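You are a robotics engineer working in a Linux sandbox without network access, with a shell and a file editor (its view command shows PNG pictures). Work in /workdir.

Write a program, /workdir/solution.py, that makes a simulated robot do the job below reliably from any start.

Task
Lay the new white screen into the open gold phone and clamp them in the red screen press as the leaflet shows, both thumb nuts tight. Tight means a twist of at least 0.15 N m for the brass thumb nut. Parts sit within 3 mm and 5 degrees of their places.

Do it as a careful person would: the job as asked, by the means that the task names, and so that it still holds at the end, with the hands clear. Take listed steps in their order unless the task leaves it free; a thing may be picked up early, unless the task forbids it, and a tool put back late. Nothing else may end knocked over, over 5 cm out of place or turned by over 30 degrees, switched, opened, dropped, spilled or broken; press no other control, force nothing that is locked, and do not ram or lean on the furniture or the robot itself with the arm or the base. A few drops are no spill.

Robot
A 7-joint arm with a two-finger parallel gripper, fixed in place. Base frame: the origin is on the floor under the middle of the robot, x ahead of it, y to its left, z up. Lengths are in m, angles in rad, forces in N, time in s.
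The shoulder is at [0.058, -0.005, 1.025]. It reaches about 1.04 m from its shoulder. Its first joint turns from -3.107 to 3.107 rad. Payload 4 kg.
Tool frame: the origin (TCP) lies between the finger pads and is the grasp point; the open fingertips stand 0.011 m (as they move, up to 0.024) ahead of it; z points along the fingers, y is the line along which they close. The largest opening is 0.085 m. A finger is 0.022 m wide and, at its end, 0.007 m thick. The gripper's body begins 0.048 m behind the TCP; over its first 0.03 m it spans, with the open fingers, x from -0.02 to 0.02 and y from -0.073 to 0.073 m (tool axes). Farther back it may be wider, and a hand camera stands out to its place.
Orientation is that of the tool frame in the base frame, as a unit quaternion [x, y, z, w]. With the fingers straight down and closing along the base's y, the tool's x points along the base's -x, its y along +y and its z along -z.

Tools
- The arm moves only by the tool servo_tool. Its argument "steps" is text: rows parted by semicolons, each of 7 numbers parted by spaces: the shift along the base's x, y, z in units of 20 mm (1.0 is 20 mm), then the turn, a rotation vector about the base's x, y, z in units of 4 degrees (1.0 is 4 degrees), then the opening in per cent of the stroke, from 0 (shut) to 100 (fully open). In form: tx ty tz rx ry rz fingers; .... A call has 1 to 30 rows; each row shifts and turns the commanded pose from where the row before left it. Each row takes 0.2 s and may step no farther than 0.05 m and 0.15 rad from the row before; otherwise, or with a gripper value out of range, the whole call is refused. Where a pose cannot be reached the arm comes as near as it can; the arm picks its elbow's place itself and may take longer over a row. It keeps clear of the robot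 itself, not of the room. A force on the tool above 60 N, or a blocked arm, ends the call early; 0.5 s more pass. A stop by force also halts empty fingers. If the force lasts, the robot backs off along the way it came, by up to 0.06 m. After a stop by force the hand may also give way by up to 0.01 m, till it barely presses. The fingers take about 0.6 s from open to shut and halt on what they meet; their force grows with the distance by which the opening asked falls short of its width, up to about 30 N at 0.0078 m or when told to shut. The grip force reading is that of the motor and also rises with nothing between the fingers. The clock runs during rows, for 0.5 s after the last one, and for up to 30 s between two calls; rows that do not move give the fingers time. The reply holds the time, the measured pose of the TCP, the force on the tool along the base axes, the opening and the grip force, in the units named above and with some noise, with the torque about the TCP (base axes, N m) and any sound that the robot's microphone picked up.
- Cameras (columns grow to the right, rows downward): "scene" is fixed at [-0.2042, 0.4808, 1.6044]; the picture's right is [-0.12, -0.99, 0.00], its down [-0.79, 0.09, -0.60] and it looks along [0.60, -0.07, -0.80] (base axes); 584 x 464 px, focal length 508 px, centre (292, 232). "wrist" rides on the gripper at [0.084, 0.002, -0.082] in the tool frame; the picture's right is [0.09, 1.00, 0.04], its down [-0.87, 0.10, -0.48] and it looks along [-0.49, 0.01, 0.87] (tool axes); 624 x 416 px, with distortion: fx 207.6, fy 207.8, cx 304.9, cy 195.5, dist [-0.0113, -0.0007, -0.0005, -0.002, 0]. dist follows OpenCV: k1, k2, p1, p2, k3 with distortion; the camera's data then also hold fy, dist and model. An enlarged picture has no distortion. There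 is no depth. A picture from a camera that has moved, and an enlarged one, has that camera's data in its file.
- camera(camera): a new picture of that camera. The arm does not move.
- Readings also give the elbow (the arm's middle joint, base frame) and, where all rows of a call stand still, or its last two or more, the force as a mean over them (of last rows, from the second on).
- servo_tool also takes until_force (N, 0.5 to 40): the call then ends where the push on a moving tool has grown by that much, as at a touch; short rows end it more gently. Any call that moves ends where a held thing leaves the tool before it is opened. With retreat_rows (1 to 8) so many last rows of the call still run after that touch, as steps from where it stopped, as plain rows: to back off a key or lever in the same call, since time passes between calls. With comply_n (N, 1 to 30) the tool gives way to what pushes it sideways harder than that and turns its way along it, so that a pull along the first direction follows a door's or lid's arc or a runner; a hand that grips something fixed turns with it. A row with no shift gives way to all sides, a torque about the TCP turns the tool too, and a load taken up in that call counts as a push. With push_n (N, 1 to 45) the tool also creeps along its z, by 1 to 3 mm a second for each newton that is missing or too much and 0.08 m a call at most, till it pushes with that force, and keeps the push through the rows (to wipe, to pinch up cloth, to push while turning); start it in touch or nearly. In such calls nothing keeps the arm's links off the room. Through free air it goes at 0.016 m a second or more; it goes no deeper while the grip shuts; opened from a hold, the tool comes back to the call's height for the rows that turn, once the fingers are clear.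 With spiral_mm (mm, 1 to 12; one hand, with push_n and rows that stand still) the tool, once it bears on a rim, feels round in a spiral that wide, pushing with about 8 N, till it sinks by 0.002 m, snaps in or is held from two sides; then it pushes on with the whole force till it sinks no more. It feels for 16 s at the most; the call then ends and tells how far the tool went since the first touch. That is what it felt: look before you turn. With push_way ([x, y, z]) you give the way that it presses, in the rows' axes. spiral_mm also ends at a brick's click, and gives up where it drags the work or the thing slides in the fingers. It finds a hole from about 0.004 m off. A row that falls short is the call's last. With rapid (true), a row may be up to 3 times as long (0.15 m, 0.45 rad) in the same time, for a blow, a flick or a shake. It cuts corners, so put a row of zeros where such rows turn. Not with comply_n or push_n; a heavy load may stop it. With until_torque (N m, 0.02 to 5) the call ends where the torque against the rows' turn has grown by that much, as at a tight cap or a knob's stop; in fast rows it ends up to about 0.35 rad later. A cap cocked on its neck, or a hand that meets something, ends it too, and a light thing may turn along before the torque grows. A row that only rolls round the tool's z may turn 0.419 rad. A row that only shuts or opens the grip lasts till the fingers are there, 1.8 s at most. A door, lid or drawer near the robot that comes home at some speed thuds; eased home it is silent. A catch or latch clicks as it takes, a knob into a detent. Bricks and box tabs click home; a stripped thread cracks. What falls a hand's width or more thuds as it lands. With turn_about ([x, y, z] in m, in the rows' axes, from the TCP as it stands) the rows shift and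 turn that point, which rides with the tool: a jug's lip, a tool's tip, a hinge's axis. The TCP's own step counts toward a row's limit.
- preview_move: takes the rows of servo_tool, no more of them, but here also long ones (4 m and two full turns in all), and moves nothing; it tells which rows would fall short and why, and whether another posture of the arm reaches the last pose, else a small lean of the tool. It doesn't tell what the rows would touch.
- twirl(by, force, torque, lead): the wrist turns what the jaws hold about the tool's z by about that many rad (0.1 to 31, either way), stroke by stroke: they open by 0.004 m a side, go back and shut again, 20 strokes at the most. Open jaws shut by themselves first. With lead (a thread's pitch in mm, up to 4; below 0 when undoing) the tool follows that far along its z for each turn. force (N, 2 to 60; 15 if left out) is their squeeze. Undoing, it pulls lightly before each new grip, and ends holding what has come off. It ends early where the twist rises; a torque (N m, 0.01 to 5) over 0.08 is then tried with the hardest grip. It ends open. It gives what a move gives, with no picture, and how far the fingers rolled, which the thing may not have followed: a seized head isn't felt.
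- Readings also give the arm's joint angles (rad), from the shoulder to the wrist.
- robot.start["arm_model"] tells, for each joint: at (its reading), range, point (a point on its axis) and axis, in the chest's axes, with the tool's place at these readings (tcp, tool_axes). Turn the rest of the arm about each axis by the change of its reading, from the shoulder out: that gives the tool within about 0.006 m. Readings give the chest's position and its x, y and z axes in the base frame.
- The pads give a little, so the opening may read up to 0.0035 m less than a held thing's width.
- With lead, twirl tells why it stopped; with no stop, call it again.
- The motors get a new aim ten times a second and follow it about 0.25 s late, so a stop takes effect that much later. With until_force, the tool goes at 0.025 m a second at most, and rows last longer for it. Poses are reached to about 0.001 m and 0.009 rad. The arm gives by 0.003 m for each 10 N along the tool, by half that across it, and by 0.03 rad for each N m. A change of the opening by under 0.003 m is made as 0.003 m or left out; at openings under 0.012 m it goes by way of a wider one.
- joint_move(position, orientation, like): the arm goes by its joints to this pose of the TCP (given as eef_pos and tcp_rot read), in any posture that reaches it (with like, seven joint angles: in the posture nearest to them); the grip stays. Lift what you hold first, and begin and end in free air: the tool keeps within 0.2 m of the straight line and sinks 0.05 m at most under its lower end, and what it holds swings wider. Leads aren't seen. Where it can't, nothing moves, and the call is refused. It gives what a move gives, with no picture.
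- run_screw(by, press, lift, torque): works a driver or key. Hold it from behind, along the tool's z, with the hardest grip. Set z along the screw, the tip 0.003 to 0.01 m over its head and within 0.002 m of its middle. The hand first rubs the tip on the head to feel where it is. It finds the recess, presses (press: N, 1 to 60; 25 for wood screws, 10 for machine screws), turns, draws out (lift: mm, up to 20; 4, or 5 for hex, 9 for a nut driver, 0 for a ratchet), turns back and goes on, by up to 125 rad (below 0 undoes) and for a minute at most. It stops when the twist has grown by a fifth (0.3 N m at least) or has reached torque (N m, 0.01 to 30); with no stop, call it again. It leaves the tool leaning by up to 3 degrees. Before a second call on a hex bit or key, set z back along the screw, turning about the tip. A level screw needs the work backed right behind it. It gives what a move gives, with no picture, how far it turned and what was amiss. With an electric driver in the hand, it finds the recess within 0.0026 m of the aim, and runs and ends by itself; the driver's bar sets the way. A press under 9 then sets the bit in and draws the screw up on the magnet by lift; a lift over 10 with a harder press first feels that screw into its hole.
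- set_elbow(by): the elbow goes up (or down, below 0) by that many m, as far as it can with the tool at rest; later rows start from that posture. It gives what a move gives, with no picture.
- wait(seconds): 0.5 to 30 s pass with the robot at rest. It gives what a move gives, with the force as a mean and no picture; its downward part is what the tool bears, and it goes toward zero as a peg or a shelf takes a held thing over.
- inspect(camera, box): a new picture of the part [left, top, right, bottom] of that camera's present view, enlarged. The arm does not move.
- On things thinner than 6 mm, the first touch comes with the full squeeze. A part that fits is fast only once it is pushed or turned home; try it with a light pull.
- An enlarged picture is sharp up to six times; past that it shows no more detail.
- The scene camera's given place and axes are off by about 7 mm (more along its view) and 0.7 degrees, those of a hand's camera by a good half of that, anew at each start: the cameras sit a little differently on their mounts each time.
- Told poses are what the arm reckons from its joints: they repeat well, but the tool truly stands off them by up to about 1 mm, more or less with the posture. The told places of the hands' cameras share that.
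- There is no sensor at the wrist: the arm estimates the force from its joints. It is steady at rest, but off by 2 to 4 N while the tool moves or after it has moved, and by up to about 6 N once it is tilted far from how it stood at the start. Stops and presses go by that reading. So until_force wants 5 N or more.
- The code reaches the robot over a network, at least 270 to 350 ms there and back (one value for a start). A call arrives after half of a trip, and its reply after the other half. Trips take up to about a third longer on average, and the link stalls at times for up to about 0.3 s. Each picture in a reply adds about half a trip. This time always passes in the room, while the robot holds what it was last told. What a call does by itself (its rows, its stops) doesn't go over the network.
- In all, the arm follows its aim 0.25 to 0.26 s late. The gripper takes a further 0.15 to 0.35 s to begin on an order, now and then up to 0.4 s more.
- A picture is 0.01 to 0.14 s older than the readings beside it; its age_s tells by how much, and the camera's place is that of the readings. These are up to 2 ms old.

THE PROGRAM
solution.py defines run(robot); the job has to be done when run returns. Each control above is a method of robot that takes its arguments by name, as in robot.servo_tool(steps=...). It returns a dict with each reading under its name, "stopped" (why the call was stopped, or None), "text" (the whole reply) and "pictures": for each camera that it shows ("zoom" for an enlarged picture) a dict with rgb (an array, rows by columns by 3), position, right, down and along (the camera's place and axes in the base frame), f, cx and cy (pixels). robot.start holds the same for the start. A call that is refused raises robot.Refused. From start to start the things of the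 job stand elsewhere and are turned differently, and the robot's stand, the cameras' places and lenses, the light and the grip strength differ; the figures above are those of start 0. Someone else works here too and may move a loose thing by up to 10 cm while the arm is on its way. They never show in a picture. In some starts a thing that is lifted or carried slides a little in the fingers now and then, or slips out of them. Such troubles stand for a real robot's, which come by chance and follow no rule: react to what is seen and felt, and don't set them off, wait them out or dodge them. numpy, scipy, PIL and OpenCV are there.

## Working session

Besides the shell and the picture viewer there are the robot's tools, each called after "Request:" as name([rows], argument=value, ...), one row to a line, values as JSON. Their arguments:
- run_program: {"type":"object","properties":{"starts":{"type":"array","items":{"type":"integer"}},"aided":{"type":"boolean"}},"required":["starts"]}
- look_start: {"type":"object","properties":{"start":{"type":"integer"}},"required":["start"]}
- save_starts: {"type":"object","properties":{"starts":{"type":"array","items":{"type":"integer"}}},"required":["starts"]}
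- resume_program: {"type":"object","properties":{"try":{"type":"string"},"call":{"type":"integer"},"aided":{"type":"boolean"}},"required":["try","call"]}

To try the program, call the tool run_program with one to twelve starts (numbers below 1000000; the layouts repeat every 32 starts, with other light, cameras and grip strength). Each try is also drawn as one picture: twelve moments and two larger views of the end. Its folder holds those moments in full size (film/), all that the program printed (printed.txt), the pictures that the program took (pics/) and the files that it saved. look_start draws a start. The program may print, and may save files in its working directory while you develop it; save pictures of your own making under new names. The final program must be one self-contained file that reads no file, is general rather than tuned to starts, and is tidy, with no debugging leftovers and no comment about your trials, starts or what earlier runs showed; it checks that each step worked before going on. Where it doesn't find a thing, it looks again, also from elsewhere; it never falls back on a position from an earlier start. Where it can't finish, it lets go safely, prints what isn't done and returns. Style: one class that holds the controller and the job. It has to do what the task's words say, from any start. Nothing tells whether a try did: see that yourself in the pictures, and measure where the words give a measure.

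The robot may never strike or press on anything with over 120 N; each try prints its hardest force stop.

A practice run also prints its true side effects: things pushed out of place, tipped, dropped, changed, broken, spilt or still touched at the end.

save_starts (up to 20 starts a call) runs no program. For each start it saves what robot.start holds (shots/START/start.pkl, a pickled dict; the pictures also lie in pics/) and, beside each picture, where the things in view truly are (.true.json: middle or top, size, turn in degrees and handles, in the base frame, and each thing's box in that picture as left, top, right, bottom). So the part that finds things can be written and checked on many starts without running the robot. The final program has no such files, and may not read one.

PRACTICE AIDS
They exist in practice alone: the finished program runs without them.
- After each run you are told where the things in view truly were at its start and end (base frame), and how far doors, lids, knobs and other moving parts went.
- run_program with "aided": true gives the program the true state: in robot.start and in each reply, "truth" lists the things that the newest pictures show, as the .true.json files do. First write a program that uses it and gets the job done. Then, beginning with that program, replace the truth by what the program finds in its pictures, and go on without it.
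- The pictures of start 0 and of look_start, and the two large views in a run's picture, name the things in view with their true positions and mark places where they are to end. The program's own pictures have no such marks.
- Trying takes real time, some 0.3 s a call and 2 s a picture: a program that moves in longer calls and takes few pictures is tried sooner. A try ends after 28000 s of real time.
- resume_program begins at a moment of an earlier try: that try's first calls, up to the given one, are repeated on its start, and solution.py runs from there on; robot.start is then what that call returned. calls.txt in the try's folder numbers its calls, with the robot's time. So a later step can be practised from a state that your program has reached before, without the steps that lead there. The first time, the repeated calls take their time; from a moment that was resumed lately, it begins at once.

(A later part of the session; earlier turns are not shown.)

```bash
cd /workdir; cat dev/p1_geo.py dev/p2_parts.py
```

```text
"""Lays the new screen into the open phone and clamps both in the screen press.

The hand camera is calibrated on the press. Every part is then found by its outline, measured again in
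the fingers, laid in its place by touch and looked at once more before the next one is fetched.

Poses are 4 x 4 matrices. A part's frame has its origin in the middle of its top face, x along its
length and z up. The press's frame lies on its base, x to the right and y toward the leaflet.
"""
import re
from contextlib import suppress
from types import SimpleNamespace

import cv2
import numpy as np
from scipy import fft, ndimage
from scipy.optimize import least_squares
from scipy.spatial.transform import Rotation

MM = 0.001
DEG = np.pi / 180
UP = np.array([0.0, 0.0, 1.0])
FINGERS_DOWN = np.diag([1.0, -1.0, -1.0, 1.0])


# ---------------------------------------------------------------------------------------- geometry

def pose(x=0.0, y=0.0, z=0.0, yaw=0.0, lean=(0.0, 0.0, 0.0)):
    """The pose at a place, turned about z by yaw and then by the rotation vector lean."""
    out = np.eye(4)
    out[:3, :3] = cv2.Rodrigues(np.array(lean, float))[0] @ cv2.Rodrigues(UP * yaw)[0]
    out[:3, 3] = x, y, z
    return out


def inverse(frame):
    return np.linalg.inv(frame)


def carried(frame, points):
    """Points given in a frame, in the axes in which that frame is given."""
    return np.asarray(points, float) @ frame[:3, :3].T + frame[:3, 3]


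def as_step(frame):
    """A pose as six numbers: its shift and its rotation vector."""
    return np.r_[frame[:3, 3], Rotation.from_matrix(frame[:3, :3]).as_rotvec()]


def from_step(step):
    return pose(*step[:3], lean=step[3:6])


def yaw_of(frame):
    return np.arctan2(frame[1, 0], frame[0, 0])


def tilt_of(frame):
    return np.arccos(np.clip(frame[2, 2], -1, 1))


def lean_of(axis):
    """The rotation vector that takes the vertical to this axis by the shortest way."""
    about = np.cross(UP, axis)
    return about / max(np.linalg.norm(about), 1e-9) * np.arccos(np.clip(axis[2], -1, 1))


def wrapped(angle, period=2 * np.pi):
    return (angle + period / 2) % period - period / 2


def apart(a, b):
    """The level distance between two poses."""
    return np.linalg.norm(a[:2, 3] - b[:2, 3])


def corners(low, high):
    return np.array([[x, y, z] for x in (low[0], high[0]) for y in (low[1], high[1]) for z in (low[2], high[2])])


# ------------------------------------------------------------------------------- shapes of the parts

# How the colour inside an edge differs from that outside it; ANY takes every change of colour.
ANY, LIGHT, DARK = (0, 0, 0), (0.58, 0.58, 0.58), (-0.58, -0.58, -0.58)
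RED, GREEN, BLUE, YELLOW = (0.8, -0.6, 0), (-0.6, 0.8, 0), (-0.6, 0, 0.8), (0.3, 0.6, -0.7)
STEEL = (-0.2, 0.7, 0.7)
# The angles from which an edge shows, from straight above it toward the side that its wall faces.
ALWAYS, FACING, AVERTED = (-90, 90), (0, 90), (-90, 0)


def edge(start, end, z, colour, shows=ALWAYS, spacing=2.0):
    """Points along a level edge that has the inside on its left: place, outward normal, colour, shows."""
    start, end = np.array(start, float), np.array(end, float)
    length = np.linalg.norm(end - start)
    count = max(1, round(length / spacing))
    along = (end - start) / length
    return np.array([[*(start + (end - start) * (i + 0.5) / count), z, along[1], -along[0], 0, *colour, *shows]
                     for i in range(count)])


def rails(length, width, z, colour, shows=ALWAYS, x=0.0):
    """The long sides of a rectangle."""
    a, b = length / 2, width / 2
    return np.vstack([edge((x - a, -b), (x + a, -b), z, colour, shows, 3.0),
                      edge((x + a, b), (x - a, b), z, colour, shows, 3.0)])


def ends(length, width, z, colour, shows=ALWAYS, x=0.0):
    """The short sides of a rectangle."""
    a, b = length / 2, width / 2
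    return np.vstack([edge((x + a, -b), (x + a, b), z, colour, shows, 1.5),
                      edge((x - a, b), (x - a, -b), z, colour, shows, 1.5)])


def oblong(length, width, corner, z, colour, shows=ALWAYS, x=0.0, gap=0.0):
    """The straight stretches of a rectangle with rounded corners, and with a gap in its long sides."""
    points = np.vstack([rails(length - 2 * corner, width, z, colour, shows, x),
                        ends(length, width - 2 * corner, z, colour, shows, x)])
    return points[abs(points[:, 0]) >= gap / 2]


def ring(across, z, colour, shows=ALWAYS, x=0.0, sides=24):
    """A regular polygon, given its width across the flats."""
    turns = (np.arange(sides + 1) + 0.5) * 2 * np.pi / sides
    points = np.c_[np.cos(turns), np.sin(turns)] * across / 2 / np.cos(np.pi / sides) + (x, 0)
    return np.vstack([edge(a, b, z, colour, shows, 3.0) for a, b in zip(points, points[1:])])


def hollow(points):
    """The same edge as the rim of a hole or a pocket."""
    return points * (1, 1, 1, -1, -1, -1, 1, 1, 1, 1, 1)


def shape(name, size, depth, symmetry, colour, outline, detail=()):
    """A part in mm. The outline finds it, the detail helps to place it, and it is gripped down to depth."""
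    return dict(name=name, size=size, depth=depth, symmetry=symmetry * DEG, colour=colour,
                outline=np.vstack(outline), edges=np.vstack([*outline, *detail]))


STUD_X, STUD_TOP = 86.3, 64.0
SHAPES = dict(
    press=shape('screen press', (200, 94.6, 14), 0, 180, 'red',
                [oblong(200, 94.6, 3, -0.3, RED, AVERTED), oblong(200, 94.6, 3, -9.5, RED, FACING)],
                [oblong(144.55, 69.8, 4, 3.8, STEEL, gap=100), hollow(oblong(138, 63.5, 4, 2.3, STEEL, FACING, gap=100)),
                 hollow(oblong(140.3, 65.4, 4, 3.7, STEEL, AVERTED, gap=100)),
                 ring(6.3, STUD_TOP, LIGHT, x=-STUD_X), ring(6.3, STUD_TOP, LIGHT, x=STUD_X)]),
    mould=shape('silicone mould', (136.8, 62.2, 10.2), 10.3, 180, 'green',
                [rails(38, 62.2, 0, GREEN, x=-44), rails(38, 62.2, 0, GREEN, x=44), rails(40, 62.2, -4, GREEN),
                 ends(129, 54, 0, GREEN, (-90, -43)), ends(136.7, 54, -4, GREEN, (-43, 0)),
                 ends(136.7, 54, -6, GREEN, FACING)]),
    phone=shape('gold phone', (124.4, 57.2, 7.4), 6.0, 360, 'framed',
                [rails(108, 57.2, -0.3, ANY), oblong(64.7, 41.7, 2, -0.8, DARK, x=-9.15),
                 oblong(29.2, 45.9, 4, -0.8, DARK, x=42.1), oblong(10.3, 42, 3, -0.8, DARK, x=-50)]),
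    screen=shape('new screen', (120.8, 53.6, 2.7), 5.0, 180, 'framed',
                 [oblong(120.8, 53.6, 7, 0, LIGHT), oblong(100.6, 49.2, 1, 0, DARK)]),
    pad=shape('foam pad', (124.5, 57, 8.3), 6.8, 180, 'blue',
              [oblong(124.5, 57, 7, -0.7, BLUE, AVERTED), oblong(124.5, 57, 7, -8.3, BLUE, FACING)]),
    plate=shape('pressure plate', (128.7, 59, 6.3), 6.5, 180, 'silver', [oblong(128.7, 59, 6, -0.6, ANY)]),
    bar=shape('cross bar', (199.6, 25.2, 8.4), 6.9, 180, 'yellow',
              [oblong(199.6, 25.2, 2, 0, YELLOW), ring(9.7, 0, DARK, x=-STUD_X), ring(9.7, 0, DARK, x=STUD_X)]),
    washer=shape('washer', (23.1, 23.1, 5.2), 5.2, 15, 'white',
                 [ring(23.1, 0, ANY, (-90, 12), sides=36), ring(23.1, -5.2, ANY, (12, 90), sides=36),
                  ring(9.5, 0, ANY)], [ring(23.1, 0, ANY, (12, 90))]),
    nut=shape('thumb nut', (28.4, 28.4, 14.7), 7.5, 30, 'brass',
              [ring(28.4, 0, ANY, sides=12), ring(28.4, -9.8, ANY, (12, 90), sides=12), ring(9, 0, DARK)]),
    cap=shape('bottle cap', (37.3, 37.3, 16), 0, 15, 'blue',
              [ring(37.3, 0, BLUE, AVERTED), ring(37.3, -16, BLUE, FACING)]),
)


def scaled(kind, scale, squashed=1.0):
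    """The part of this kind in metres, for a kit of the given scale and squashed to this share of its width."""
    part = SimpleNamespace(kind=kind, round=kind in ('washer', 'nut', 'cap'), **SHAPES[kind])
    unit = np.r_[np.array([1, squashed, 1]) * scale * MM, np.ones(8)]
    part.size, part.depth = part.size * unit[:3], part.depth * scale * MM
    part.outline, part.edges = part.outline * unit, part.edges * unit
    return part


def bounds(size, margin=0.0):
    """The corners of a part of this size."""
    return corners(-size * (0.5, 0.5, 1) - margin, size * (0.5, 0.5, 0) + margin)


def gap_to(frame, size, points):
    """How far the points lie outside a box, which is given like a part. Below zero they lie inside."""
    beyond = abs(carried(inverse(frame), points) + UP * size[2] / 2) - np.asarray(size) / 2
    return np.linalg.norm(np.maximum(beyond, 0), axis=-1) + np.minimum(beyond.max(axis=-1), 0)


def alike(part, frame):
    """The poses in which the part lies just as it does in this one."""
    return [frame @ pose(yaw=turn) for turn in np.arange(0, 2 * np.pi - 1e-6, part.symmetry)]


def deviation(part, frame, wanted):
    """How far and by what angle a part is from a wanted pose."""
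    angle = min(np.linalg.norm(as_step(inverse(wanted) @ twin)[3:]) for twin in alike(part, frame))
    return np.linalg.norm((frame - wanted)[:3, 3]), tilt_of(inverse(wanted) @ frame) if part.round else angle


# ------------------------------------------------------------------------------- shape of the gripper

WIDEST = 0.0858


def fingertip(opening):
    """How far the fingertips stand ahead of the TCP at this opening."""
    return np.sqrt(0.0565 ** 2 - (opening / 2 - 0.006) ** 2) - 0.0321


def fingers(opening, margin=0.0):
    """The fingers and their linkage as convex bodies in the tool's frame."""
    tip, inner = fingertip(opening) + margin, opening / 2 - margin
    outer, side = opening / 2 + 0.007 + margin, 0.011 + margin
    pad = corners((-side, inner, tip - 0.007), (side, outer, tip))
    finger = corners((-side, inner, tip - 0.036), (side, outer + 0.006, tip - 0.006))
    knuckle = corners((-side - 0.003, inner, tip - 0.05), (side + 0.003, outer + 0.008, tip - 0.034))
    knuckle[[2, 6], 1] += 0.018
    linkage = corners((-side - 0.009, 0, -0.085), (side + 0.009, outer + 0.026, tip - 0.05))
    linkage[[2, 6], 1], linkage[[1, 5], 1] = 0.073, inner
    return [piece * (1, way, 1) for piece in (pad, finger, knuckle, linkage) for way in (-1, 1)]


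def wrist(lens):
    """The gripper's body, the camera with its bracket and the wrist's lug as bodies in the tool's frame."""
    return [corners((-0.042, -0.04, -0.2), (0.037, 0.04, -0.085)),
            corners((-0.045, -0.02, -0.04), (0.01, 0.02, 0.002)) + lens,
            corners((0.03, -0.046, -0.172), (0.067, 0.046, -0.147))]


def filled(body, count=5):
    """A grid of points through a body that is given by its eight corners."""
    blend = np.linspace((1, 0), (0, 1), count)
    return np.einsum('ai,bj,ck,ijkn->abcn', blend, blend, blend, body.reshape(2, 2, 2, 3)).reshape(-1, 3)
```

```bash
cd /workdir; cat dev/p3_vision.py
```

```text
# ------------------------------------------------------------------------------------------ vision

def camera_pose(picture):
    axes = np.stack([picture['right'], picture['down'], picture['along']], axis=1)
    return pose(*picture['position'], lean=Rotation.from_matrix(axes).as_rotvec())


def view_of(picture, correction):
    """A picture with its camera. The mask 'free' is cleared where something is known to be in the way."""
    rgb = np.asarray(picture['rgb'], np.float32)
    return SimpleNamespace(rgb=rgb, pose=camera_pose(picture) @ correction, f=picture['f'],
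                           centre=np.array([picture['cx'] - 0.5, picture['cy']]),
                           free=np.ones(rgb.shape[:2], np.uint8))


def project(view, points):
    local = (points - view.pose[:3, 3]) @ view.pose[:3, :3]
    return local[..., :2] / np.maximum(local[..., 2:], 5 * MM) * view.f + view.centre


def sample(image, pixels):
    pixels = np.clip(pixels, -9, 9999).astype(np.float32)
    rows = pixels.reshape(len(pixels), -1, 2)
    return cv2.remap(image, rows, None, cv2.INTER_LINEAR).reshape(pixels.shape[:-1] + image.shape[2:])


def in_sight(view, pixels):
    inside = ((pixels > 2) & (pixels < np.array(view.free.shape[::-1]) - 3)).all(axis=-1)
    return inside & (sample(view.free, pixels) > 0)


def hide(view, points):
    """Marks what lies behind the convex body with these corners as not seen."""
    hull = cv2.convexHull(np.clip(project(view, points), -30000, 30000).astype(np.int32))
    cv2.fillConvexPoly(view.free, hull, 0)


def showing(view, edges, frame):
    """Those of a part's edge points that the part itself does not hide."""
    to_eye = carried(inverse(frame), view.pose[:3, 3]) - edges[:, :3]
    angle = np.arctan2((to_eye * edges[:, 3:6]).sum(axis=1), abs(to_eye[:, 2])) / DEG
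    return edges[(angle >= edges[:, 9]) & (angle <= edges[:, 10])]


def search(view, part, middle, reach, turns, cell, count=8):
    """The best places for the part's outline in the level plane through middle, as (score, pose).

    The picture is redrawn on that plane, and the directions of its edges are matched with the outline
    in each of the given turns. reach is how far from middle the part may lie, along middle's x and y.
    """
    half = np.ceil((np.array(reach) + 0.6 * np.hypot(*part.size[:2]) + 8 * MM) / cell).astype(int)
    xs, ys = np.meshgrid(np.arange(-half[0], half[0] + 1) * cell, np.arange(-half[1], half[1] + 1) * cell)
    pixels = project(view, carried(middle, np.dstack([xs, ys, 0 * xs])))
    eye = carried(inverse(middle), view.pose[:3, 3])
    smooth = cv2.GaussianBlur(view.rgb, (0, 0), max(0.4, 0.5 * cell * view.f / np.linalg.norm(eye)))
    plane = cv2.GaussianBlur(np.log(sample(smooth, pixels) + 15), (0, 0), 0.8)
    slope = (cv2.Sobel(plane, cv2.CV_32F, 1, 0) + 1j * cv2.Sobel(plane, cv2.CV_32F, 0, 1)) / 8
    field = (slope ** 2).sum(axis=2) / ((abs(slope) ** 2).sum(axis=2) + 0.03 ** 2)
    field *= ndimage.binary_erosion(in_sight(view, pixels), iterations=2)
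    padded = [fft.next_fast_len(n) for n in field.shape]
    spectrum = fft.fft2(field, padded)
    best, which = np.full(field.shape, -1.0), np.zeros(field.shape, int)
    for index, turn in enumerate(turns):
        points = showing(view, part.outline, middle @ turn)
        pair = [carried(turn, points[:, :3] + shift * np.cross(UP, points[:, 3:6])) for shift in (0, 0.1 * MM)]
        at, beside = [eye + (end - eye) * eye[2] / (eye[2] - end[:, 2:]) for end in pair]
        normal = (beside - at)[:, 1] - 1j * (beside - at)[:, 0]
        stencil = np.zeros(padded, np.complex64)
        cells = np.round(at[:, 1::-1] / cell).astype(int) % padded
        np.add.at(stencil, tuple(cells.T), (normal / abs(normal)) ** 2 / len(points))
        score = fft.ifft2(spectrum * fft.fft2(stencil).conj()).real[:field.shape[0], :field.shape[1]]
        which[score > best] = index
        best = np.maximum(best, score)
    best[(abs(xs) > reach[0]) | (abs(ys) > reach[1])] = -1
    found = []
    for _ in range(count):
        peak = np.unravel_index(best.argmax(), best.shape)
        if best[peak] < 0.3:
            break
        found.append((best[peak], middle @ pose(xs[peak], ys[peak]) @ turns[which[peak]]))
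        best[np.hypot(xs - xs[peak], ys - ys[peak]) < 4 * cell] = -1
    return found


def match_edges(view, edges, frame, reach):
    """Looks across each edge point of a part, as far as reach, for the edge in the picture."""
    edges = showing(view, edges, frame)
    at = project(view, carried(frame, edges[:, :3]))
    seen = in_sight(view, at)
    if seen.sum() < 6:
        return None
    edges, at = edges[seen], at[seen]
    points = carried(frame, edges[:, :3])
    along = project(view, points + 0.1 * MM * np.cross(UP, edges[:, 3:6]) @ frame[:3, :3].T) - at
    along /= np.linalg.norm(along, axis=1, keepdims=True)
    normal = along[:, ::-1] * (-1, 1)
    per_metre = view.f / carried(inverse(view.pose), points)[:, 2]
    span = np.clip(reach * per_metre, 2.0, 60.0)
    steps = np.arange(-np.ceil(span.max()) - 3, np.ceil(span.max()) + 3.1, 0.5)
    line = at[:, None] + steps[:, None] * normal[:, None]
    profile = sum(sample(view.rgb, line + side * along[:, None]) for side in (-2, -1, 0, 1, 2)) / 5
    fall = -2 * ndimage.gaussian_filter1d(profile, 1.6, axis=1, order=1, mode='nearest')
    colour = edges[:, None, 6:9]
    strength = np.where(colour.any(axis=2), (fall * colour).sum(axis=2), np.linalg.norm(fall, axis=2))
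    peaks = (strength == ndimage.maximum_filter1d(strength, 5, axis=1)) & in_sight(view, line)
    merit = np.sqrt(np.maximum(strength, 0)) * peaks * np.maximum(1 - (steps / span[:, None] / 1.3) ** 2, 0)
    rows, pick = np.arange(len(at)), np.clip(merit.argmax(axis=1), 1, len(steps) - 2)
    before, peak, after = (strength[rows, pick + i] for i in (-1, 0, 1))
    offset = steps[pick] + np.clip(0.25 * (after - before) / np.maximum(2 * peak - before - after, 1e-6), -0.5, 0.5)
    weight = np.clip((peak - 1.0) / 3.0, 0, 1) * (merit[rows, pick] > 0)
    return SimpleNamespace(view=view, points=edges[:, :3], pixels=at + offset[:, None] * normal, normal=normal,
                           weight=weight, span=span, slack=np.maximum(0.8, 0.25 * MM * per_metre),
                           share=seen.mean())


def misfit(match, frame):
    """How many pixels each matched edge lies from where the pose puts it."""
    return ((project(match.view, carried(frame, match.points)) - match.pixels) * match.normal).sum(axis=1)


def fit(views, edges, guess, freedom, reach=2.5 * MM):
    """The pose near the guess at which the edges lie on those in the views, and the share that does.

    freedom tells how far each of the pose's six numbers may be from the guess.
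    """
    step = np.zeros(6)
    for shrink in (1.0, 0.7, 0.45, 0.3, 0.2):
        matches = [match_edges(view, edges, guess @ from_step(step), reach * shrink) for view in views]
        matches = [match for match in matches if match]
        if not matches:
            return guess, 0.0

        def errors(at, matches=matches):
            frame = guess @ from_step(at)
            return np.concatenate([misfit(match, frame) for match in matches])

        weight = np.concatenate([match.weight for match in matches])
        span = np.concatenate([match.span for match in matches])
        error = errors(step)
        slopes = np.stack([(errors(step + nudge) - error) / 1e-5 for nudge in np.eye(6) * 1e-5], axis=1)
        for _ in range(4):
            weighted = slopes.T * weight / (1 + (error / (0.3 * span)) ** 2) / span ** 2
            stiffness = 1 / np.square(freedom)
            step = step - np.linalg.solve(weighted @ slopes + np.diag(stiffness), weighted @ error + stiffness * step)
            error = errors(step)
    good = (abs(error) < np.concatenate([match.slack for match in matches])) & (weight > 0.2)
    return guess @ from_step(step), good.mean() * min(1.0, 2 * max(match.share for match in matches))


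def looks_like(view, part, frame):
    """Whether the face in this pose has the part's colours."""
    length, width = part.size[:2]
    if part.round:
        rim = inner = ring(0.7 * width / MM, 0, ANY)[:, :3] * MM
    else:
        shares = 0.96, 0.8 if part.kind == 'press' else 0.5
        rim, inner = (rails(0.7 * length / MM, share * width / MM, 0, ANY)[:, :3] * MM for share in shares)
    pixels = project(view, carried(frame, np.stack([rim, inner])))
    seen = in_sight(view, pixels).all(axis=0)
    if seen.mean() < 0.3:
        return False
    rim, inner = sample(view.rgb, pixels)[:, seen] + 1
    red, green, blue = inner.T
    even = inner.sum(axis=1) > 0.7 * rim.sum(axis=1)
    pale = (inner.min(axis=1) > 0.6 * inner.max(axis=1)) & (green > 1.4 * np.percentile(view.rgb[::6, ::6, 1], 5))
    tests = dict(red=red > 1.6 * np.maximum(green, blue), green=(green > 1.25 * red) & (green > 1.05 * blue),
                 blue=(blue > 1.35 * red) & (blue > 1.05 * green), yellow=(red > 1.5 * blue) & (green > 1.3 * blue),
                 brass=(np.minimum(red, green) > 1.2 * blue) | (np.minimum(red, green) > 200),
                 framed=~even, silver=even & pale, white=pale)
    return tests[part.colour].mean() > 0.6


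def attitudes(part, askew=False):
    """Sets of ways in which a part may lie: as it was laid out, or askew as after a fall."""
    step = 15 * DEG if part.round else (0.008 if askew else 0.004) / part.size[0]
    level = [pose(yaw=yaw) for yaw in np.arange(0, part.symmetry, step)]
    if part.round:
        tilts = (25, 42, 60) if askew else (25, 42) if part.kind == 'nut' else ()
        return [level] + [[pose(yaw=yaw * DEG) @ pose(lean=(tilt * DEG, 0, 0)) for yaw in range(0, 360, 15)]
                          for tilt in tilts]
    leans = [(roll * DEG, pitch * DEG, 0) for roll in range(-48, 49, 16) for pitch in range(-28, 29, 14)]
    return [[turn @ pose(lean=lean) for turn in level] for lean in leans] if askew else [level]


def sighting(views, part, guess, reach=2.5 * MM):
    """The part fitted to the views: its pose, and the share of its edges that bear the pose out."""
    give = 0.012 / part.size[0]
    starts = [guess @ pose(yaw=yaw * DEG) for yaw in ((0, 10, 20) if part.kind == 'nut' else (0,))]
    fits = [fit(views, part.edges, start, (0.03, 0.03, 0.03, give, give, 2 * give), reach) for start in starts]
    frame, share = max(fits, key=lambda result: result[1])
    return SimpleNamespace(part=part, pose=frame, share=share * looks_like(views[-1], part, frame))


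def spot(view, part, middle, reach, turn_sets, count):
    """Sightings of the part near middle, best first."""
    cell = (0.9 if part.round else 1.6 if len(turn_sets) < 10 else 2.5) * MM
    rough = [frame for turns in turn_sets for _, frame in search(view, part, middle, reach, turns, cell, count)]
    found = [sighting([view], part, frame, 2 * cell) for frame in rough if looks_like(view, part, frame)]
    return sorted((each for each in found if each.share > 0.6), key=lambda each: -each.share)
```

```bash
cd /workdir; sed -n 1,340p dev/p4_job.py
```

```text
# ----------------------------------------------------------------------------------------- the job

# The parts in the leaflet's order, each with the x and z of its place on the press in mm.
PLAN = [('mould', 0, 10.8), ('phone', 0, 14.1), ('screen', 0, 15.3), ('pad', 0, 23.8), ('plate', 0, 30.1),
        ('bar', 0, 38.5), ('washer', -STUD_X, 43.8), ('washer', STUD_X, 43.8),
        ('nut', -STUD_X, 66.8), ('nut', STUD_X, 66.8)]
NUT_SEAT = 58.6  # mm, the z of a nut that is down on its washer
PITCH = 1.25  # mm
TWIST, LEAST_TWIST = 0.3, 0.2  # N m
SQUEEZE = dict(mould=0.003, screen=0.006)
WORKING_HEIGHT = 0.78
BOTTLE_HEIGHT, BOTTLE_RADIUS = 0.175, 0.034
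TOUCH = 6.0  # N
TRIES = 6


class Job:
    """Drives the robot through the job. A step that fails raises RuntimeError with the reason."""

    def __init__(self, robot):
        self.robot = robot
        self.reading = robot.start
        self.aim, self.opening = self.tool, WIDEST
        self.lens = robot.start['pictures']['wrist']
        self.mount = inverse(self.tool) @ camera_pose(self.lens)
        self.correction = np.eye(4)
        model = robot.start['arm_model']
        joints = np.array([*model['point'][1::2], model['tcp']])
        self.shoulder = joints[0] + robot.start['chest position']
        upper_arm, forearm, self.hand_length = np.linalg.norm(np.diff(joints, axis=0), axis=1)
        self.arm_length = upper_arm + forearm - 0.014
        self.press = self.bench = self.level = None
        self.bottles, self.scale = [], 0.95
        self.loose, self.laid, self.held = [], [], None
        self.homes, self.not_there = {}, {kind: [] for kind in SHAPES}
        self.calibrated = self.press_known = self.stack_in_doubt = self.tight = False

    # -------------------------------------------------------------------------------------- moving

    @property
    def tool(self):
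        return pose(*self.reading['eef_pos'], lean=Rotation.from_quat(self.reading['tcp_rot']).as_rotvec())

    def follow(self, poses, **options):
        """Runs through the poses, a row for each. Tells whether nothing stopped the arm."""
        for first in range(0, len(poses), 30):
            rows = []
            for goal in poses[first:first + 30]:
                shift, turn = (goal - self.aim)[:3, 3], as_step(goal @ inverse(self.aim))[3:]
                row = *shift / 0.02, *turn / (4 * DEG), 100 * min(1, self.opening / WIDEST)
                rows.append(' '.join(f'{number:.4f}' for number in row))
                self.aim = goal
            self.note(self.robot.servo_tool(steps='; '.join(rows), **options))
            if self.reading['stopped']:
                return False
        return True

    def note(self, reading):
        """Takes in a reply. The tool scatters round the commanded pose, so that is reckoned as a running mean."""
        self.reading = reading
        off = as_step(inverse(self.aim) @ self.tool)
        astray = reading['stopped'] or np.linalg.norm(off[:3]) > 2 * MM or np.linalg.norm(off[3:]) > 0.02
        self.aim = self.tool if astray else self.aim @ from_step(0.3 * off)
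        if self.held and reading['grip_force'] < 1.2:
            self.held = None
            raise RuntimeError('it slipped from the fingers')

    def bearing(self, tool, roll=0.0):
        """A tool pose as place, yaw and lean. The yaw is counted so that the wrist's roll is near roll."""
        lean = lean_of(-tool[:3, 2])
        yaw = yaw_of(pose(lean=-lean) @ tool)
        near = self.azimuth(tool) + roll
        return np.r_[tool[:3, 3], near + wrapped(yaw - near), lean]

    def azimuth(self, frame):
        return np.arctan2(*(frame[:3, 3] - self.shoulder)[1::-1])

    def way(self, stops, pace):
        """Poses from here through the stops, which never take the wrist through the end of its range."""
        marks = [self.bearing(self.aim, self.reading['joint angles'][6]), *map(self.bearing, stops)]
        poses = []
        for start, end in zip(marks, marks[1:]):
            change = end - start
            count = max(np.linalg.norm(change[:3]) / pace, (abs(change[3]) + np.linalg.norm(change[4:])) / 0.14)
            poses += [pose(*mark[:4], mark[4:]) @ FINGERS_DOWN for mark in np.linspace(start, end, int(count) + 2)[1:]]
        return poses

    def move(self, *stops, pace=0.015):
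        """Goes through free air."""
        if not self.follow(self.way(stops, pace) + [stops[-1]]):
            raise RuntimeError(f"the arm was stopped: {self.reading['stopped']}")

    def feel(self, goal, force=TOUCH):
        """Goes slowly toward the pose. Tells whether the hand met something."""
        return not self.follow(self.way([goal], 2 * MM), until_force=force)

    def rise(self, height):
        self.move(self.within_reach(pose(z=height) @ self.aim), pace=0.01)

    def overreach(self, tool):
        """By how much the arm is too short for this pose, as a vector."""
        arm = tool[:3, 3] - self.hand_length * tool[:3, 2] - self.shoulder
        return arm * max(0.0, 1 - self.arm_length / np.linalg.norm(arm))

    def within_reach(self, tool):
        return pose(*-self.overreach(tool)) @ tool

    def studs(self):
        """The poses of the studs' tips."""
        return [self.on_press(side * STUD_X, STUD_TOP) for side in (-1, 1)]

    def on_press(self, x, z):
        return self.press @ pose(x * self.scale * MM, 0, z * self.scale * MM)

    def obstacles(self):
        """The bench, the leaflet, the clutter behind it, the press and the parts, as boxes with a margin."""
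        boxes = [(self.bench, (3, 3, 0.1), 0),
                 (self.bench @ pose(-0.035, 0.131, 0.132, lean=(63 * DEG, 0, 0)), (0.44, 0.31, 0.1), 0),
                 (self.bench @ pose(0, 0.42, 0.19), (3, 0.4, 0.2), 0),
                 (self.press, scaled('press', self.scale).size, 0)]
        boxes += [(top @ pose(z=-0.03), (0, 0, BOTTLE_HEIGHT), BOTTLE_RADIUS + 0.01) for top in self.bottles]
        boxes += [(stud, (0.01, 0.01, 0.06), 0) for stud in self.studs()]
        return boxes + [(item.pose, item.part.size, 0) for item in self.loose + self.laid]

    def clearance(self, tools, opening):
        """How near the hand and what it holds come to anything, for each of these poses."""
        points = [filled(body, 4) for body in fingers(opening) + wrist(self.mount[:3, 3])]
        if self.held:
            points.append(carried(self.held.pose, filled(bounds(self.held.part.size), 9)[::9]))
        points = np.vstack(points)
        swept = np.stack([carried(tool, points) for tool in tools])
        gaps = [gap_to(frame, size, swept).min(axis=1) - margin for frame, size, margin in self.obstacles()]
        return np.min(gaps, axis=0)

    def strain(self, tool):
        """A cost for poses that stretch the arm, wind up the wrist or lean the hand."""
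        bearing = self.bearing(tool)
        roll, lean = abs(bearing[3] - self.azimuth(tool)), np.linalg.norm(bearing[4:])
        short = np.linalg.norm(self.overreach(pose(z=0.03) @ tool))
        return short / (2 * MM) + 0.2 * roll + 40 * max(0, roll - 140 * DEG) + 2 * lean + 20 * max(0, lean - 40 * DEG)

    def travel(self, goal):
        """Goes to the pose by the shortest and lowest way that is clear."""
        start, routes = self.tool, [[goal]]
        local = [inverse(self.press) @ end for end in (start, goal)]
        for lane in (None, -0.02, -0.05, -0.08):
            for extra in (0, 0.02, 0.04, 0.07, 0.1):
                height = max(start[2, 3], goal[2, 3]) - self.press[2, 3] + extra
                over = [pose(0, 0 if lane is None else lane - end[1, 3], height - end[2, 3]) @ end for end in local]
                routes.append([*(self.within_reach(self.press @ stop) for stop in over), goal])

        def length(route):
            legs = np.diff([stop[:3, 3] for stop in (start, *route)], axis=0)
            return np.linalg.norm(legs * (1, 1, 4), axis=1).sum()

        best = -np.inf, routes[0]
        enough = min(0.012, *self.clearance([start, goal], self.opening) - 1 * MM)
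        for route in sorted(routes, key=length):
            room = self.clearance(self.way(route, 0.012), self.opening).min()
            best = max(best, (room, route), key=lambda option: option[0])
            if room >= enough:
                break
        self.move(*best[1], pace=0.02 if self.held else 0.03)

    # -------------------------------------------------------------------------------------- seeing

    def look(self, points, level):
        """An enlarged picture of these points. What hides things at the given level is masked."""
        camera = SimpleNamespace(pose=self.tool @ self.mount @ self.correction, f=self.lens['f'],
                                 centre=np.array([self.lens['cx'], self.lens['cy']]))
        pixels, size = project(camera, points), np.array(self.lens['rgb'].shape[1::-1])
        low = np.clip(pixels.min(axis=0), 0, size - 40)
        box = [int(side) for side in (*low, *np.clip(pixels.max(axis=0), low + 40, size))]
        view = view_of(self.robot.inspect(camera='wrist', box=box)['pictures']['zoom'], self.correction)
        for body in fingers(self.reading['width'], 1 * MM):
            hide(view, carried(self.tool, body))
        in_hand = [SimpleNamespace(part=self.held.part, pose=self.tool @ self.held.pose)] if self.held else []
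        for item in self.laid + in_hand:
            if item.pose[2, 3] > level + 5 * MM:
                hide(view, carried(item.pose, bounds(item.part.size, 1 * MM)))
        return view

    def look_at(self, part, frame, margin):
        view = self.look(carried(frame, bounds(part.size + (2 * margin, 2 * margin, 0))), frame[2, 3])
        for stud in self.studs():
            if stud[2, 3] > frame[2, 3]:
                hide(view, carried(stud, bounds(np.array([0.009, 0.009, (stud - frame)[2, 3]]))))
        return view

    def over_press(self, x, y, height, turn):
        return self.within_reach(self.press @ pose(x, y, height, turn * DEG) @ FINGERS_DOWN)

    def find_press(self):
        """The rough pose of the press, seen by the scene camera or else from the hand."""
        turns = [pose(yaw=yaw * DEG) for yaw in range(0, 180, 4)]
        for azimuth in (None, 0.0, 0.8, -0.8):
            if azimuth is not None:
                self.move(pose(yaw=azimuth) @ pose(0.42, 0, self.shoulder[2] + 0.1, 2.0) @ FINGERS_DOWN, pace=0.03)
            for camera in ('scene', 'wrist'):
                view = view_of(self.robot.camera(camera=camera)['pictures'][camera], np.eye(4))
                found = [(score, frame) for part in (scaled('press', scale) for scale in (0.88, 0.95, 1.02))
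                         for score, frame in search(view, part, pose(0.45, 0, WORKING_HEIGHT), (0.45, 0.75), turns,
                                                    4 * MM, 30) if score > 0.6 and looks_like(view, part, frame)]
                if found:
                    frame = max(found, key=lambda each: each[0])[1]
                    return frame @ pose(yaw=np.pi * (frame[:2, 1] @ frame[:2, 3] < 0))
        raise RuntimeError('the press is nowhere to be seen')

    def match_press(self, doubt):
        """The press's edges in a new picture, where it may lie that far from its believed place."""
        part = scaled('press', self.scale)
        tips = [carried(stud, bounds(np.full(3, 0.015))) for stud in self.studs()]
        base = carried(self.press, bounds(part.size + (2 * doubt, 2 * doubt, 0)))
        view = self.look(np.vstack([base, *tips]), self.press[2, 3])
        turns = [pose(yaw=yaw) for yaw in np.arange(-4 * doubt, 4 * doubt, 0.02)]
        found = [each for z in np.arange(-doubt, doubt, 0.004)
                 for each in search(view, part, self.press @ pose(z=z), (doubt, doubt), turns, 1.3 * MM, 1)]
        _, frame = max(found, key=lambda each: each[0], default=(0, self.press))
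        frame, _ = fit([view], part.outline, frame, [0.01] * 6)
        frame, share = fit([view], part.edges, frame, [0.01] * 6, 1.3 * MM)
        match = match_edges(view, part.edges, frame, 0.8 * MM)
        if share < 0.5:
            raise RuntimeError('it is not where it seemed to be')
        match.points, match.told = match.points / self.scale, view.pose @ inverse(self.correction)
        return match

    def adjust(self, matches):
        """Finds the hand camera's true place, the press's pose and the kit's scale from the matched edges."""
        guess = np.r_[as_step(self.correction), self.scale, self.press[:3, 3], yaw_of(self.press)]
        usual, give = (guess[:7], 1e-6) if self.calibrated else (np.r_[[0] * 6, 0.95], np.r_[[0.005] * 6, 0.05])

        def errors(numbers):
            correction, press = from_step(numbers[:6]), pose(*numbers[7:])
            press[:3, :3] *= numbers[6]
            for match in matches:
                match.view.pose = match.told @ correction
                match.error = misfit(match, press) * match.weight
            edges = np.concatenate([match.error for match in matches])
            felt = 0 if self.level is None else (numbers[9] - self.level) / 1e-5
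            return np.r_[edges / (1 + (edges / 0.5) ** 2) ** 0.25, (numbers[:7] - usual) / give, felt]

        numbers = least_squares(errors, guess, x_scale=0.01, max_nfev=60).x
        self.correction, self.scale = from_step(numbers[:6]), numbers[6]
        self.set_press(pose(*numbers[7:]))

    def set_press(self, frame):
        """Notes where the press stands, with all that lies on it. Its first place also marks out the bench."""
        for item in self.laid:
            item.pose = frame @ inverse(self.press) @ item.pose
        self.press = frame
        if not self.calibrated:
            self.bench = frame @ pose(z=-0.014 * self.scale - 0.005)

    def touch_press(self):
        """The height of the press's base, felt with the fingertips."""
        self.opening = 0.05
        self.move(self.over_press(0, 0, fingertip(self.opening) + 0.025, 0))
        for depth in (0.05, 0.01):
            if not self.feel(pose(z=-depth) @ self.aim):
                raise RuntimeError('the press could not be felt')
            level = self.tool[2, 3] - fingertip(self.reading['width'])
            self.rise(0.004)
        self.opening = WIDEST
        return level

    def measure_press(self):
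        """Looks at the press from all sides. The first time it is also touched, and calibrates the camera."""
        self.set_press(self.find_press())
        stations = [(0, -0.04, 0.2, 90), (0.03, -0.03, 0.11, 180), (0, -0.04, 0.11, 90), (-0.03, -0.03, 0.11, 0)]
        matches = []
        for x, y, height, turn in stations + [(0, 0, 0.05, 0), (0, 0, 0.05, 180)] * (not self.calibrated):
            if height < 0.1 and self.level is None:
                self.level = self.touch_press()
                self.adjust(matches)
            self.opening = WIDEST
            self.travel(self.over_press(x, y, height, turn))
            matches.append(self.match_press((0.05, 0.025, 0.012)[min(len(matches), 2)]))
            self.adjust(matches)
        if min(np.mean(abs(match.error) < 3 * match.slack) for match in matches) < 0.75:
            raise RuntimeError('the pictures of it do not agree')
        if not self.calibrated:
            self.find_bottle()
        self.calibrated = self.press_known = True

    def check_press(self, place):
        """Makes sure that the press still stands under the place, and follows it if it has crept."""
        part = scaled('press', self.scale)
        view = self.look_at(part, self.press, 0.008)
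        frame, _ = fit([view], part.outline, self.press, (0.01, 0.01, 1e-6, 1e-6, 1e-6, 0.05), 5 * MM)
        shares = [fit([view], part.outline[part.outline[:, axis] != 0], frame, [0.001] * 6, MM)[1] for axis in (3, 4)]
        if min(shares) < 0.1:
            self.press_known = False
            raise RuntimeError('the press has been moved')
        if min(shares) > 0.3 and apart(frame @ inverse(self.press) @ place, place) > 1.3 * MM:
            self.set_press(frame)

    def aim_camera(self, x, y, height, lean=0.0):
        """Holds the hand camera over this point of the bench, looking down."""
        self.opening = WIDEST
        camera = self.bench @ pose(x, y, height, lean=(lean, 0, 0)) @ FINGERS_DOWN
        self.travel(self.within_reach(camera @ inverse(self.mount)))

    def find_bottle(self):
        """Looks for a bottle beside the leaflet, where it may stand in the hand's way."""
        self.aim_camera(0.33, 0, 0.42, 20 * DEG)
        part, middle = scaled('cap', 1.0), self.bench @ pose(0.35, 0.16, BOTTLE_HEIGHT)
        found = spot(self.look_at(part, middle, 0.15), part, middle, (0.15, 0.15), attitudes(part), 6)
        self.bottles = [pose(*each.pose[:2, 3], middle[2, 3]) for each in found[:1]]

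    def survey(self, lost=None):
        """Looks down along the bench and notes where the wanted parts lie. A lost kind is also sought askew."""
        wanted = [kind for kind, *_ in PLAN[len(self.laid):]]
        stations, reach = ((-0.36, -0.12, 0.12, 0.36), (0.17, 0.2)) if lost else ((-0.27, 0, 0.29), (0.2, 0.15))
        side, found = np.copysign(1, (inverse(self.bench) @ self.tool)[0, 3]), []
        for x in sorted(stations, key=lambda station: -side * station):
            self.aim_camera(x, -0.06, 0.32)
            middle = self.bench @ pose(x, 0.02 if lost else -0.015)
            view = self.look(carried(middle, bounds(2 * np.r_[reach, 0], 0.04 if lost else 0.02)), np.inf)
            for part in (scaled(kind, self.scale) for kind in dict.fromkeys(wanted)):
                found += spot(view, part, middle @ pose(z=0.008 + part.size[2]), reach, attitudes(part), 20)
                for foot in (0.008, 0.03, 0.052) if part.kind == lost else ():
                    found += spot(view, part, middle @ pose(z=foot + part.size[2]), reach, attitudes(part, True), 6)

        def credit(item):
            return item.share - 0.2 * sum(apart(item.pose, place) < 0.02 for place in self.not_there[item.part.kind])

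        self.loose = []
        for item in sorted(found, key=credit, reverse=True):
            missing = wanted.count(item.part.kind) - sum(other.part.kind == item.part.kind for other in self.loose)
            if missing and self.plausible(item):
                self.loose.append(item)

    def plausible(self, item):
        """Whether a sighting is clear, lies on the bench and is not a part that is known already."""
        known = any(other.part.kind == item.part.kind and apart(other.pose, item.pose) < 0.7 * item.part.size[1]
                    for other in self.loose + self.laid)
        return item.share > 0.7 and not known and -0.025 < item.pose[2, 3] - self.press[2, 3] < 0.09

    def take_from_list(self, kind):
        """The last sighting of a part of this kind. If there is no clear one, the bench is searched."""
```

```bash
cd /workdir; sed -n 340,660p dev/p4_job.py
```

```text
        """The last sighting of a part of this kind. If there is no clear one, the bench is searched."""
        for lost, least in ((None, 0), (kind, 0.85)):
            if not any(item.part.kind == kind and item.share > least for item in self.loose):
                self.survey(lost)
        for index, item in enumerate(self.loose):
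            if item.part.kind == kind:
                return self.loose.pop(index)
        raise RuntimeError('it is nowhere to be seen')

    def measure(self, item, earlier=()):
        """Looks for a part near its last place. Earlier views help to tell which way it leans."""
        part, middle, reach = item.part, pose(*item.pose[:3, 3]), (0.025, 0.025)
        view = self.look_at(part, item.pose, 0.022)
        found = [sighting([view], part, item.pose), *spot(view, part, middle, reach, attitudes(part), 2)]
        if max(each.share for each in found) < 0.88:
            for height in (-0.016, -0.008, 0, 0.008, 0.016):
                found += spot(view, part, middle @ pose(z=height), reach, attitudes(part, True), 1)
        found = [each for each in found if self.plausible(each)]
        return max(found, default=None, key=lambda each: each.share - 0.05 * tilt_of(each.pose) + sum(
            fit([old], part.edges, each.pose, [0.002] * 6, 1.2 * MM)[1] for old in earlier)), view

    def measure_held(self):
        """Finds how the part lies in the fingers now. Tells whether it could be made out."""
        part, guess = self.held.part, self.tool @ self.held.pose
        view = self.look_at(part, guess, 0.012)
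        best = sighting([view], part, guess, 2 * MM)
        if best.share < 0.85:
            closing = guess[:3, :3].T @ self.tool[:3, 1]
            swings = [[pose(lean=closing * swing * DEG)] for swing in range(-32, 33, 8)]
            best = max([best, *spot(view, part, guess, (0.025, 0.025), swings, 1)], key=lambda each: each.share)
        if best.share > 0.6:
            self.held.pose = inverse(self.tool) @ best.pose
        return best.share > 0.6

    # ------------------------------------------------------------------------------------ handling

    def set_fingers(self, opening):
        self.opening = opening
        self.follow([self.aim] * 2)

    def plan_grasp(self, item):
        """The tool pose in which the fingers take the part by its sides and stay above its underside."""
        part, options = item.part, []
        yaws = np.arange(0, 360, 15 if part.kind == 'washer' else 30 if part.round else 180) * DEG
        for yaw in yaws:
            for swing in np.arange(-44, 45, 4) * DEG:
                aside = np.clip(swing / (10 * DEG), -1, 1) * 0.006
                for shift in (0,) if part.round else (0, -0.009, 0.009):
                    depth = part.depth - (0.011 - abs(aside)) * abs(np.sin(swing))
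                    tool = (item.pose @ pose(shift, 0, -depth, yaw) @ pose(lean=(0, swing, 0))
                            @ pose(-aside, 0, fingertip(part.size[1])) @ FINGERS_DOWN)
                    options.append((self.strain(tool) + 3 * abs(swing) + 0.5 * bool(swing) + 50 * abs(shift), tool))
        costs, tools = zip(*options)
        room = self.clearance(tools, part.size[1] + 0.01)
        return tools[np.argmin(np.array(costs) + np.maximum(0, 3 * MM - room) / MM)]

    def approach(self, kind):
        """Finds a part of this kind and measures it from close above."""
        item, views = self.take_from_list(kind), []
        part = item.part
        for _ in range(6):
            self.opening = part.size[1] + 0.024
            self.travel(self.plan_grasp(item) @ pose(z=-0.022 if views else -0.06))
            seen, view = self.measure(item, views[-1:])
            if not seen:
                self.not_there[kind].append(item.pose)
                self.loose = [other for other in self.loose if other.part.kind != kind]
                item, views = self.take_from_list(kind), []
                continue
            distance, angle = deviation(part, seen.pose, item.pose)
            item = seen
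            if views and distance < 4 * MM and angle < 8 * DEG:
                return item
            views.append(view)
        raise RuntimeError('it could not be measured')

    def push_flat(self, item):
        """Pushes a leaning part by its upper side off what it leans on."""
        part, normal = item.part, item.pose[:3, 2]
        uphill = UP - normal * normal[2] if part.round else item.pose[:3, 1] * item.pose[2, 1]
        uphill = uphill / np.linalg.norm(uphill)
        self.opening = 0.012
        behind = pose(*item.pose[:3, 3] + uphill * part.size[1] / 2, np.arctan2(*uphill[1::-1])) @ pose(0.022)
        tools = [behind @ pose(z=fingertip(self.opening), yaw=turn * DEG) @ FINGERS_DOWN for turn in range(0, 360, 90)]
        room = self.clearance(tools, self.opening)
        tool = tools[np.argmin([self.strain(each) for each in tools] + np.maximum(0, 3 * MM - room) / MM)]
        self.travel(pose(z=0.015) @ tool)
        if self.feel(pose(z=-0.012) @ tool):
            self.rise(1.5 * MM)
        self.feel(pose(*-0.035 * behind[:3, 0]) @ self.aim)
        self.rise(0.03)
        item.pose = pose(*-0.022 * behind[:2, 0], -0.005) @ item.pose
        self.loose.insert(0, item)

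    def pick(self, item):
        """Grips the part and lifts it a little."""
        part, grasp = item.part, self.plan_grasp(item)
        self.opening = part.size[1] + 0.01
        self.move(grasp @ pose(z=-part.depth - 0.004))
        self.feel(grasp)
        if np.linalg.norm((self.tool - grasp)[:3, 3]) > 2.5 * MM:
            raise RuntimeError('the fingers do not get round it')
        self.set_fingers(part.size[1] + 1 * MM)
        self.set_fingers(part.size[1] - SQUEEZE.get(part.kind, 0.009))
        if self.reading['grip_force'] < 2 or self.reading['width'] > part.size[1] + 3 * MM:
            raise RuntimeError('the fingers missed it')
        if part.kind == 'pad':
            part = scaled('pad', self.scale, self.reading['width'] / part.size[1])
        home = self.homes.setdefault(len(self.laid), item.pose)
        self.held = SimpleNamespace(part=part, pose=inverse(self.tool) @ item.pose, home=home)
        on_stud = any(gap_to(item.pose, part.size, (*stud[:2, 3], item.pose[2, 3])) < 3 * MM for stud in self.studs())
        self.rise(self.over_studs(part, item.pose) + 0.005 if on_stud else 0.02)
        self.measure_held()

    def over_studs(self, part, frame):
        """How far a part has to be lifted from this pose to be above the studs."""
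        return (self.studs()[0] - frame)[2, 3] + part.size[2]

    def release(self):
        """Opens the fingers and draws the hand back."""
        self.held = None
        self.set_fingers(self.reading['width'] + 0.012)
        self.move(self.aim @ pose(z=-0.025), pace=0.01)

    def tool_for(self, place):
        """The tool pose that puts the held part at the place."""
        return place @ inverse(self.held.pose)

    def bring(self, place, height):
        """Carries the part to that height over its place. Returns the place, turned as suits the arm."""
        places = alike(self.held.part, place)
        tools = [self.tool_for(each) for each in places]
        room = self.clearance([pose(z=height) @ tool for tool in tools], self.opening + 0.02)
        costs = [self.strain(tool) + 0.2 * abs(self.bearing(tool)[3] - self.bearing(self.tool)[3]) for tool in tools]
        place = places[np.argmin(costs + np.maximum(0, 8 * MM - room) / MM)]
        self.travel(self.tool_for(pose(z=height) @ place))
        for _ in range(3):
            before = self.held.pose
            if not self.measure_held():
                raise RuntimeError('it cannot be made out in the fingers')
            self.held.pose = min(alike(self.held.part, self.held.pose), key=lambda each: np.linalg.norm(each - before))
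            self.move(self.tool_for(pose(z=height) @ place))
            if deviation(self.held.part, self.held.pose, before)[0] < 0.7 * MM:
                break
        return place

    def rub(self, radius):
        """Circles with the part under light pressure, so that it slips off a rim or a chamfer."""
        middle = pose(z=-1.5 * MM) @ self.aim
        circle = [pose(radius * np.cos(turn), radius * np.sin(turn)) @ middle for turn in np.arange(14) * 36 * DEG]
        self.follow([*circle, middle])

    def lower(self, place):
        """Lowers the part by touch to the place."""
        for radius in (0.9 * MM, 1.4 * MM, 2 * MM, None):
            self.feel(self.tool_for(pose(z=-0.003) @ place))
            if not radius or (self.tool @ self.held.pose - place)[2, 3] < 1.3 * MM:
                break
            self.rub(radius)

    def insert(self, place, entry):
        """Lowers the part from that height. If one end stays up, it tries again toward the other end."""
        for _ in range(4):
            self.move(self.tool_for(pose(z=entry) @ place), pace=0.01)
            self.lower(place)
            self.measure_held()
            lies = self.tool @ self.held.pose
            if carried(lies, bounds(self.held.part.size))[:, 2].max() < place[2, 3] + 2 * MM:
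                return
            downhill = lies[:2, 2] / max(np.linalg.norm(lies[:2, 2]), 0.5 * DEG)
            place = pose(*0.7 * MM * downhill) @ place
        raise RuntimeError('it does not go down into its place')

    def put(self, x, z):
        """Lays the held part at this place on the press and lets go."""
        part, place = self.held.part, self.on_press(x, z)
        on_stud = part.round or part.kind == 'bar'
        place = self.bring(place, self.over_studs(part, place) + 0.015 if on_stud else 0.027)
        place_on_press = inverse(self.press) @ place
        self.check_press(place)
        place = self.press @ place_on_press
        if on_stud:
            self.insert(pose(z=self.over_studs(part, place) - 0.005) @ place, 0.008)
            self.lower(place)
        else:
            # The fingertips stand out below the screen and come down on the phone's rim first.
            self.insert(pose(z=part.depth - 1 * MM) @ place if part.kind == 'screen' else place, 0.007)
        self.release()

    def let_go(self):
        """Frees the hand after a failed step. What it holds goes back where it was found, or else straight down."""
        with suppress(RuntimeError, self.robot.Refused):
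            if self.held:
                self.rise(0.04)
                self.travel(self.tool_for(pose(z=0.02) @ self.held.home))
        with suppress(RuntimeError, self.robot.Refused):
            if self.held:
                self.feel(pose(z=(self.bench - self.aim)[2, 3]) @ self.aim)
        with suppress(RuntimeError, self.robot.Refused):
            self.release()

    # --------------------------------------------------------------------------------------- steps

    def lies_true(self, item, step):
        distance, angle = deviation(item.part, item.pose, self.on_press(*PLAN[step][1:]))
        return distance < 2.4 * MM and angle < 3 * DEG

    def check_stack(self):
        """Makes sure that the part laid last has not been knocked out of its place."""
        aside = self.press @ pose(0, -0.085, 0.06, yaw_of(inverse(self.press) @ self.tool @ self.held.pose))
        self.travel(self.tool_for(aside))
        top = self.laid.pop()
        seen, _ = self.measure(top)
        if not seen or not self.lies_true(seen, len(self.laid)):
            self.loose.insert(0, seen or top)
            raise RuntimeError(f'the {top.part.name} under it has to be looked at again')
        self.laid.append(seen)

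    def lay_next(self):
        """Fetches the next part, lays it in its place and checks how it lies."""
        step = len(self.laid)
        kind, x, z = PLAN[step]
        item = self.approach(kind)
        for _ in range(4):
            if kind == 'nut' or abs(self.plan_grasp(item)[2, 1]) < np.sin(16 * DEG):
                break
            self.push_flat(item)
            item = self.approach(kind)
        if not self.lies_true(item, step):
            self.pick(item)
            if self.stack_in_doubt and self.laid and not item.part.round:
                self.check_stack()
            self.put(x, z)
            item, _ = self.measure(SimpleNamespace(part=item.part, pose=self.on_press(x, z)))
            if not item:
                raise RuntimeError('it is not in its place')
            if not self.lies_true(item, step):
                self.loose.insert(0, item)
                raise RuntimeError('it does not lie true')
        self.laid.append(item)
        self.stack_in_doubt = False

    def gap_under(self, nut):
        """How far a nut still stands above its washer."""
        return (nut.pose - self.on_press(0, NUT_SEAT))[2, 3]

    def turn_nut(self, nut, angle):
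        """Screws a nut on by that angle at the most. Tells whether it came tight."""
        part = nut.part
        stud = min(self.studs(), key=lambda each: apart(each, nut.pose))
        height = (nut.pose - stud)[2, 3] - part.depth + fingertip(part.size[1])
        grasp = stud @ pose(z=height, yaw=150 * DEG) @ FINGERS_DOWN
        self.opening = part.size[1] + 0.014
        self.travel(grasp @ pose(z=-0.025))
        self.check_press(stud)
        self.move(grasp, pace=0.01)
        reply = self.robot.twirl(by=float(angle), force=15, torque=TWIST, lead=PITCH)
        self.note(reply)
        self.release()
        expected = pose(z=-reply['fingers rolled'] / (2 * np.pi) * PITCH * MM) @ nut.pose
        seen = sighting([self.look_at(part, expected, 0.012)], part, expected)
        if seen.share < 0.6 or apart(seen.pose, stud) > 4 * MM:
            raise RuntimeError('a nut cannot be made out on its stud')
        nut.pose = seen.pose
        if not reply['stopped']:
            return False
        slipping = re.search(r'at about ([\d.]+) N m', reply['stopped'])
        if 'torque asked for' not in reply['stopped'] and not (slipping and float(slipping[1]) >= LEAST_TWIST):
            raise RuntimeError(reply['stopped'])
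        if self.gap_under(nut) > 2.5 * MM:
            raise RuntimeError('a nut jams above its washer')
        return True

    def tighten(self):
        """Runs both nuts down and then tightens them in turn, so that the bar stays level."""
        nuts = self.laid[-2:]
        for nut in nuts[::-1] * 5:
            turns = (self.gap_under(nut) / MM - 0.8) / PITCH
            if turns > 0.5:
                self.turn_nut(nut, min(2 * np.pi * turns, 16))
        tight_in_a_row = 0
        for nut in nuts * 8:
            tight_in_a_row = tight_in_a_row + 1 if self.turn_nut(nut, np.pi) else 0
            if tight_in_a_row == 3:
                self.tight = True
                return
        raise RuntimeError('they do not come tight')

    def steps_left(self):
        """What is still to do, in words and as a method."""
        steps = [('measuring the screen press', self.measure_press)] * (not self.press_known)
        for kind, x, _ in PLAN[len(self.laid):]:
            side = '' if not x else 'left ' if x < 0 else 'right '
            steps.append((f"laying the {side}{SHAPES[kind]['name']}", self.lay_next))
        return steps + [('tightening the thumb nuts', self.tighten)] * (not self.tight)

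    def run(self):
        failed = []
        while self.steps_left() and failed.count(self.steps_left()[0][0]) < TRIES:
            words, step = self.steps_left()[0]
            try:
                step()
            except (RuntimeError, ValueError, cv2.error, self.robot.Refused) as trouble:
                print(f'Trouble in {words}: {trouble}.')
                failed.append(words)
                self.stack_in_doubt = True
                self.let_go()
        with suppress(RuntimeError, self.robot.Refused):
            self.rise(0.1)
        left = ', '.join(words for words, _ in self.steps_left())
        print(f'Not done: {left}.' if left else 'Done: all parts are in the press and both nuts are tight.')


def run(robot):
    Job(robot).run()
```

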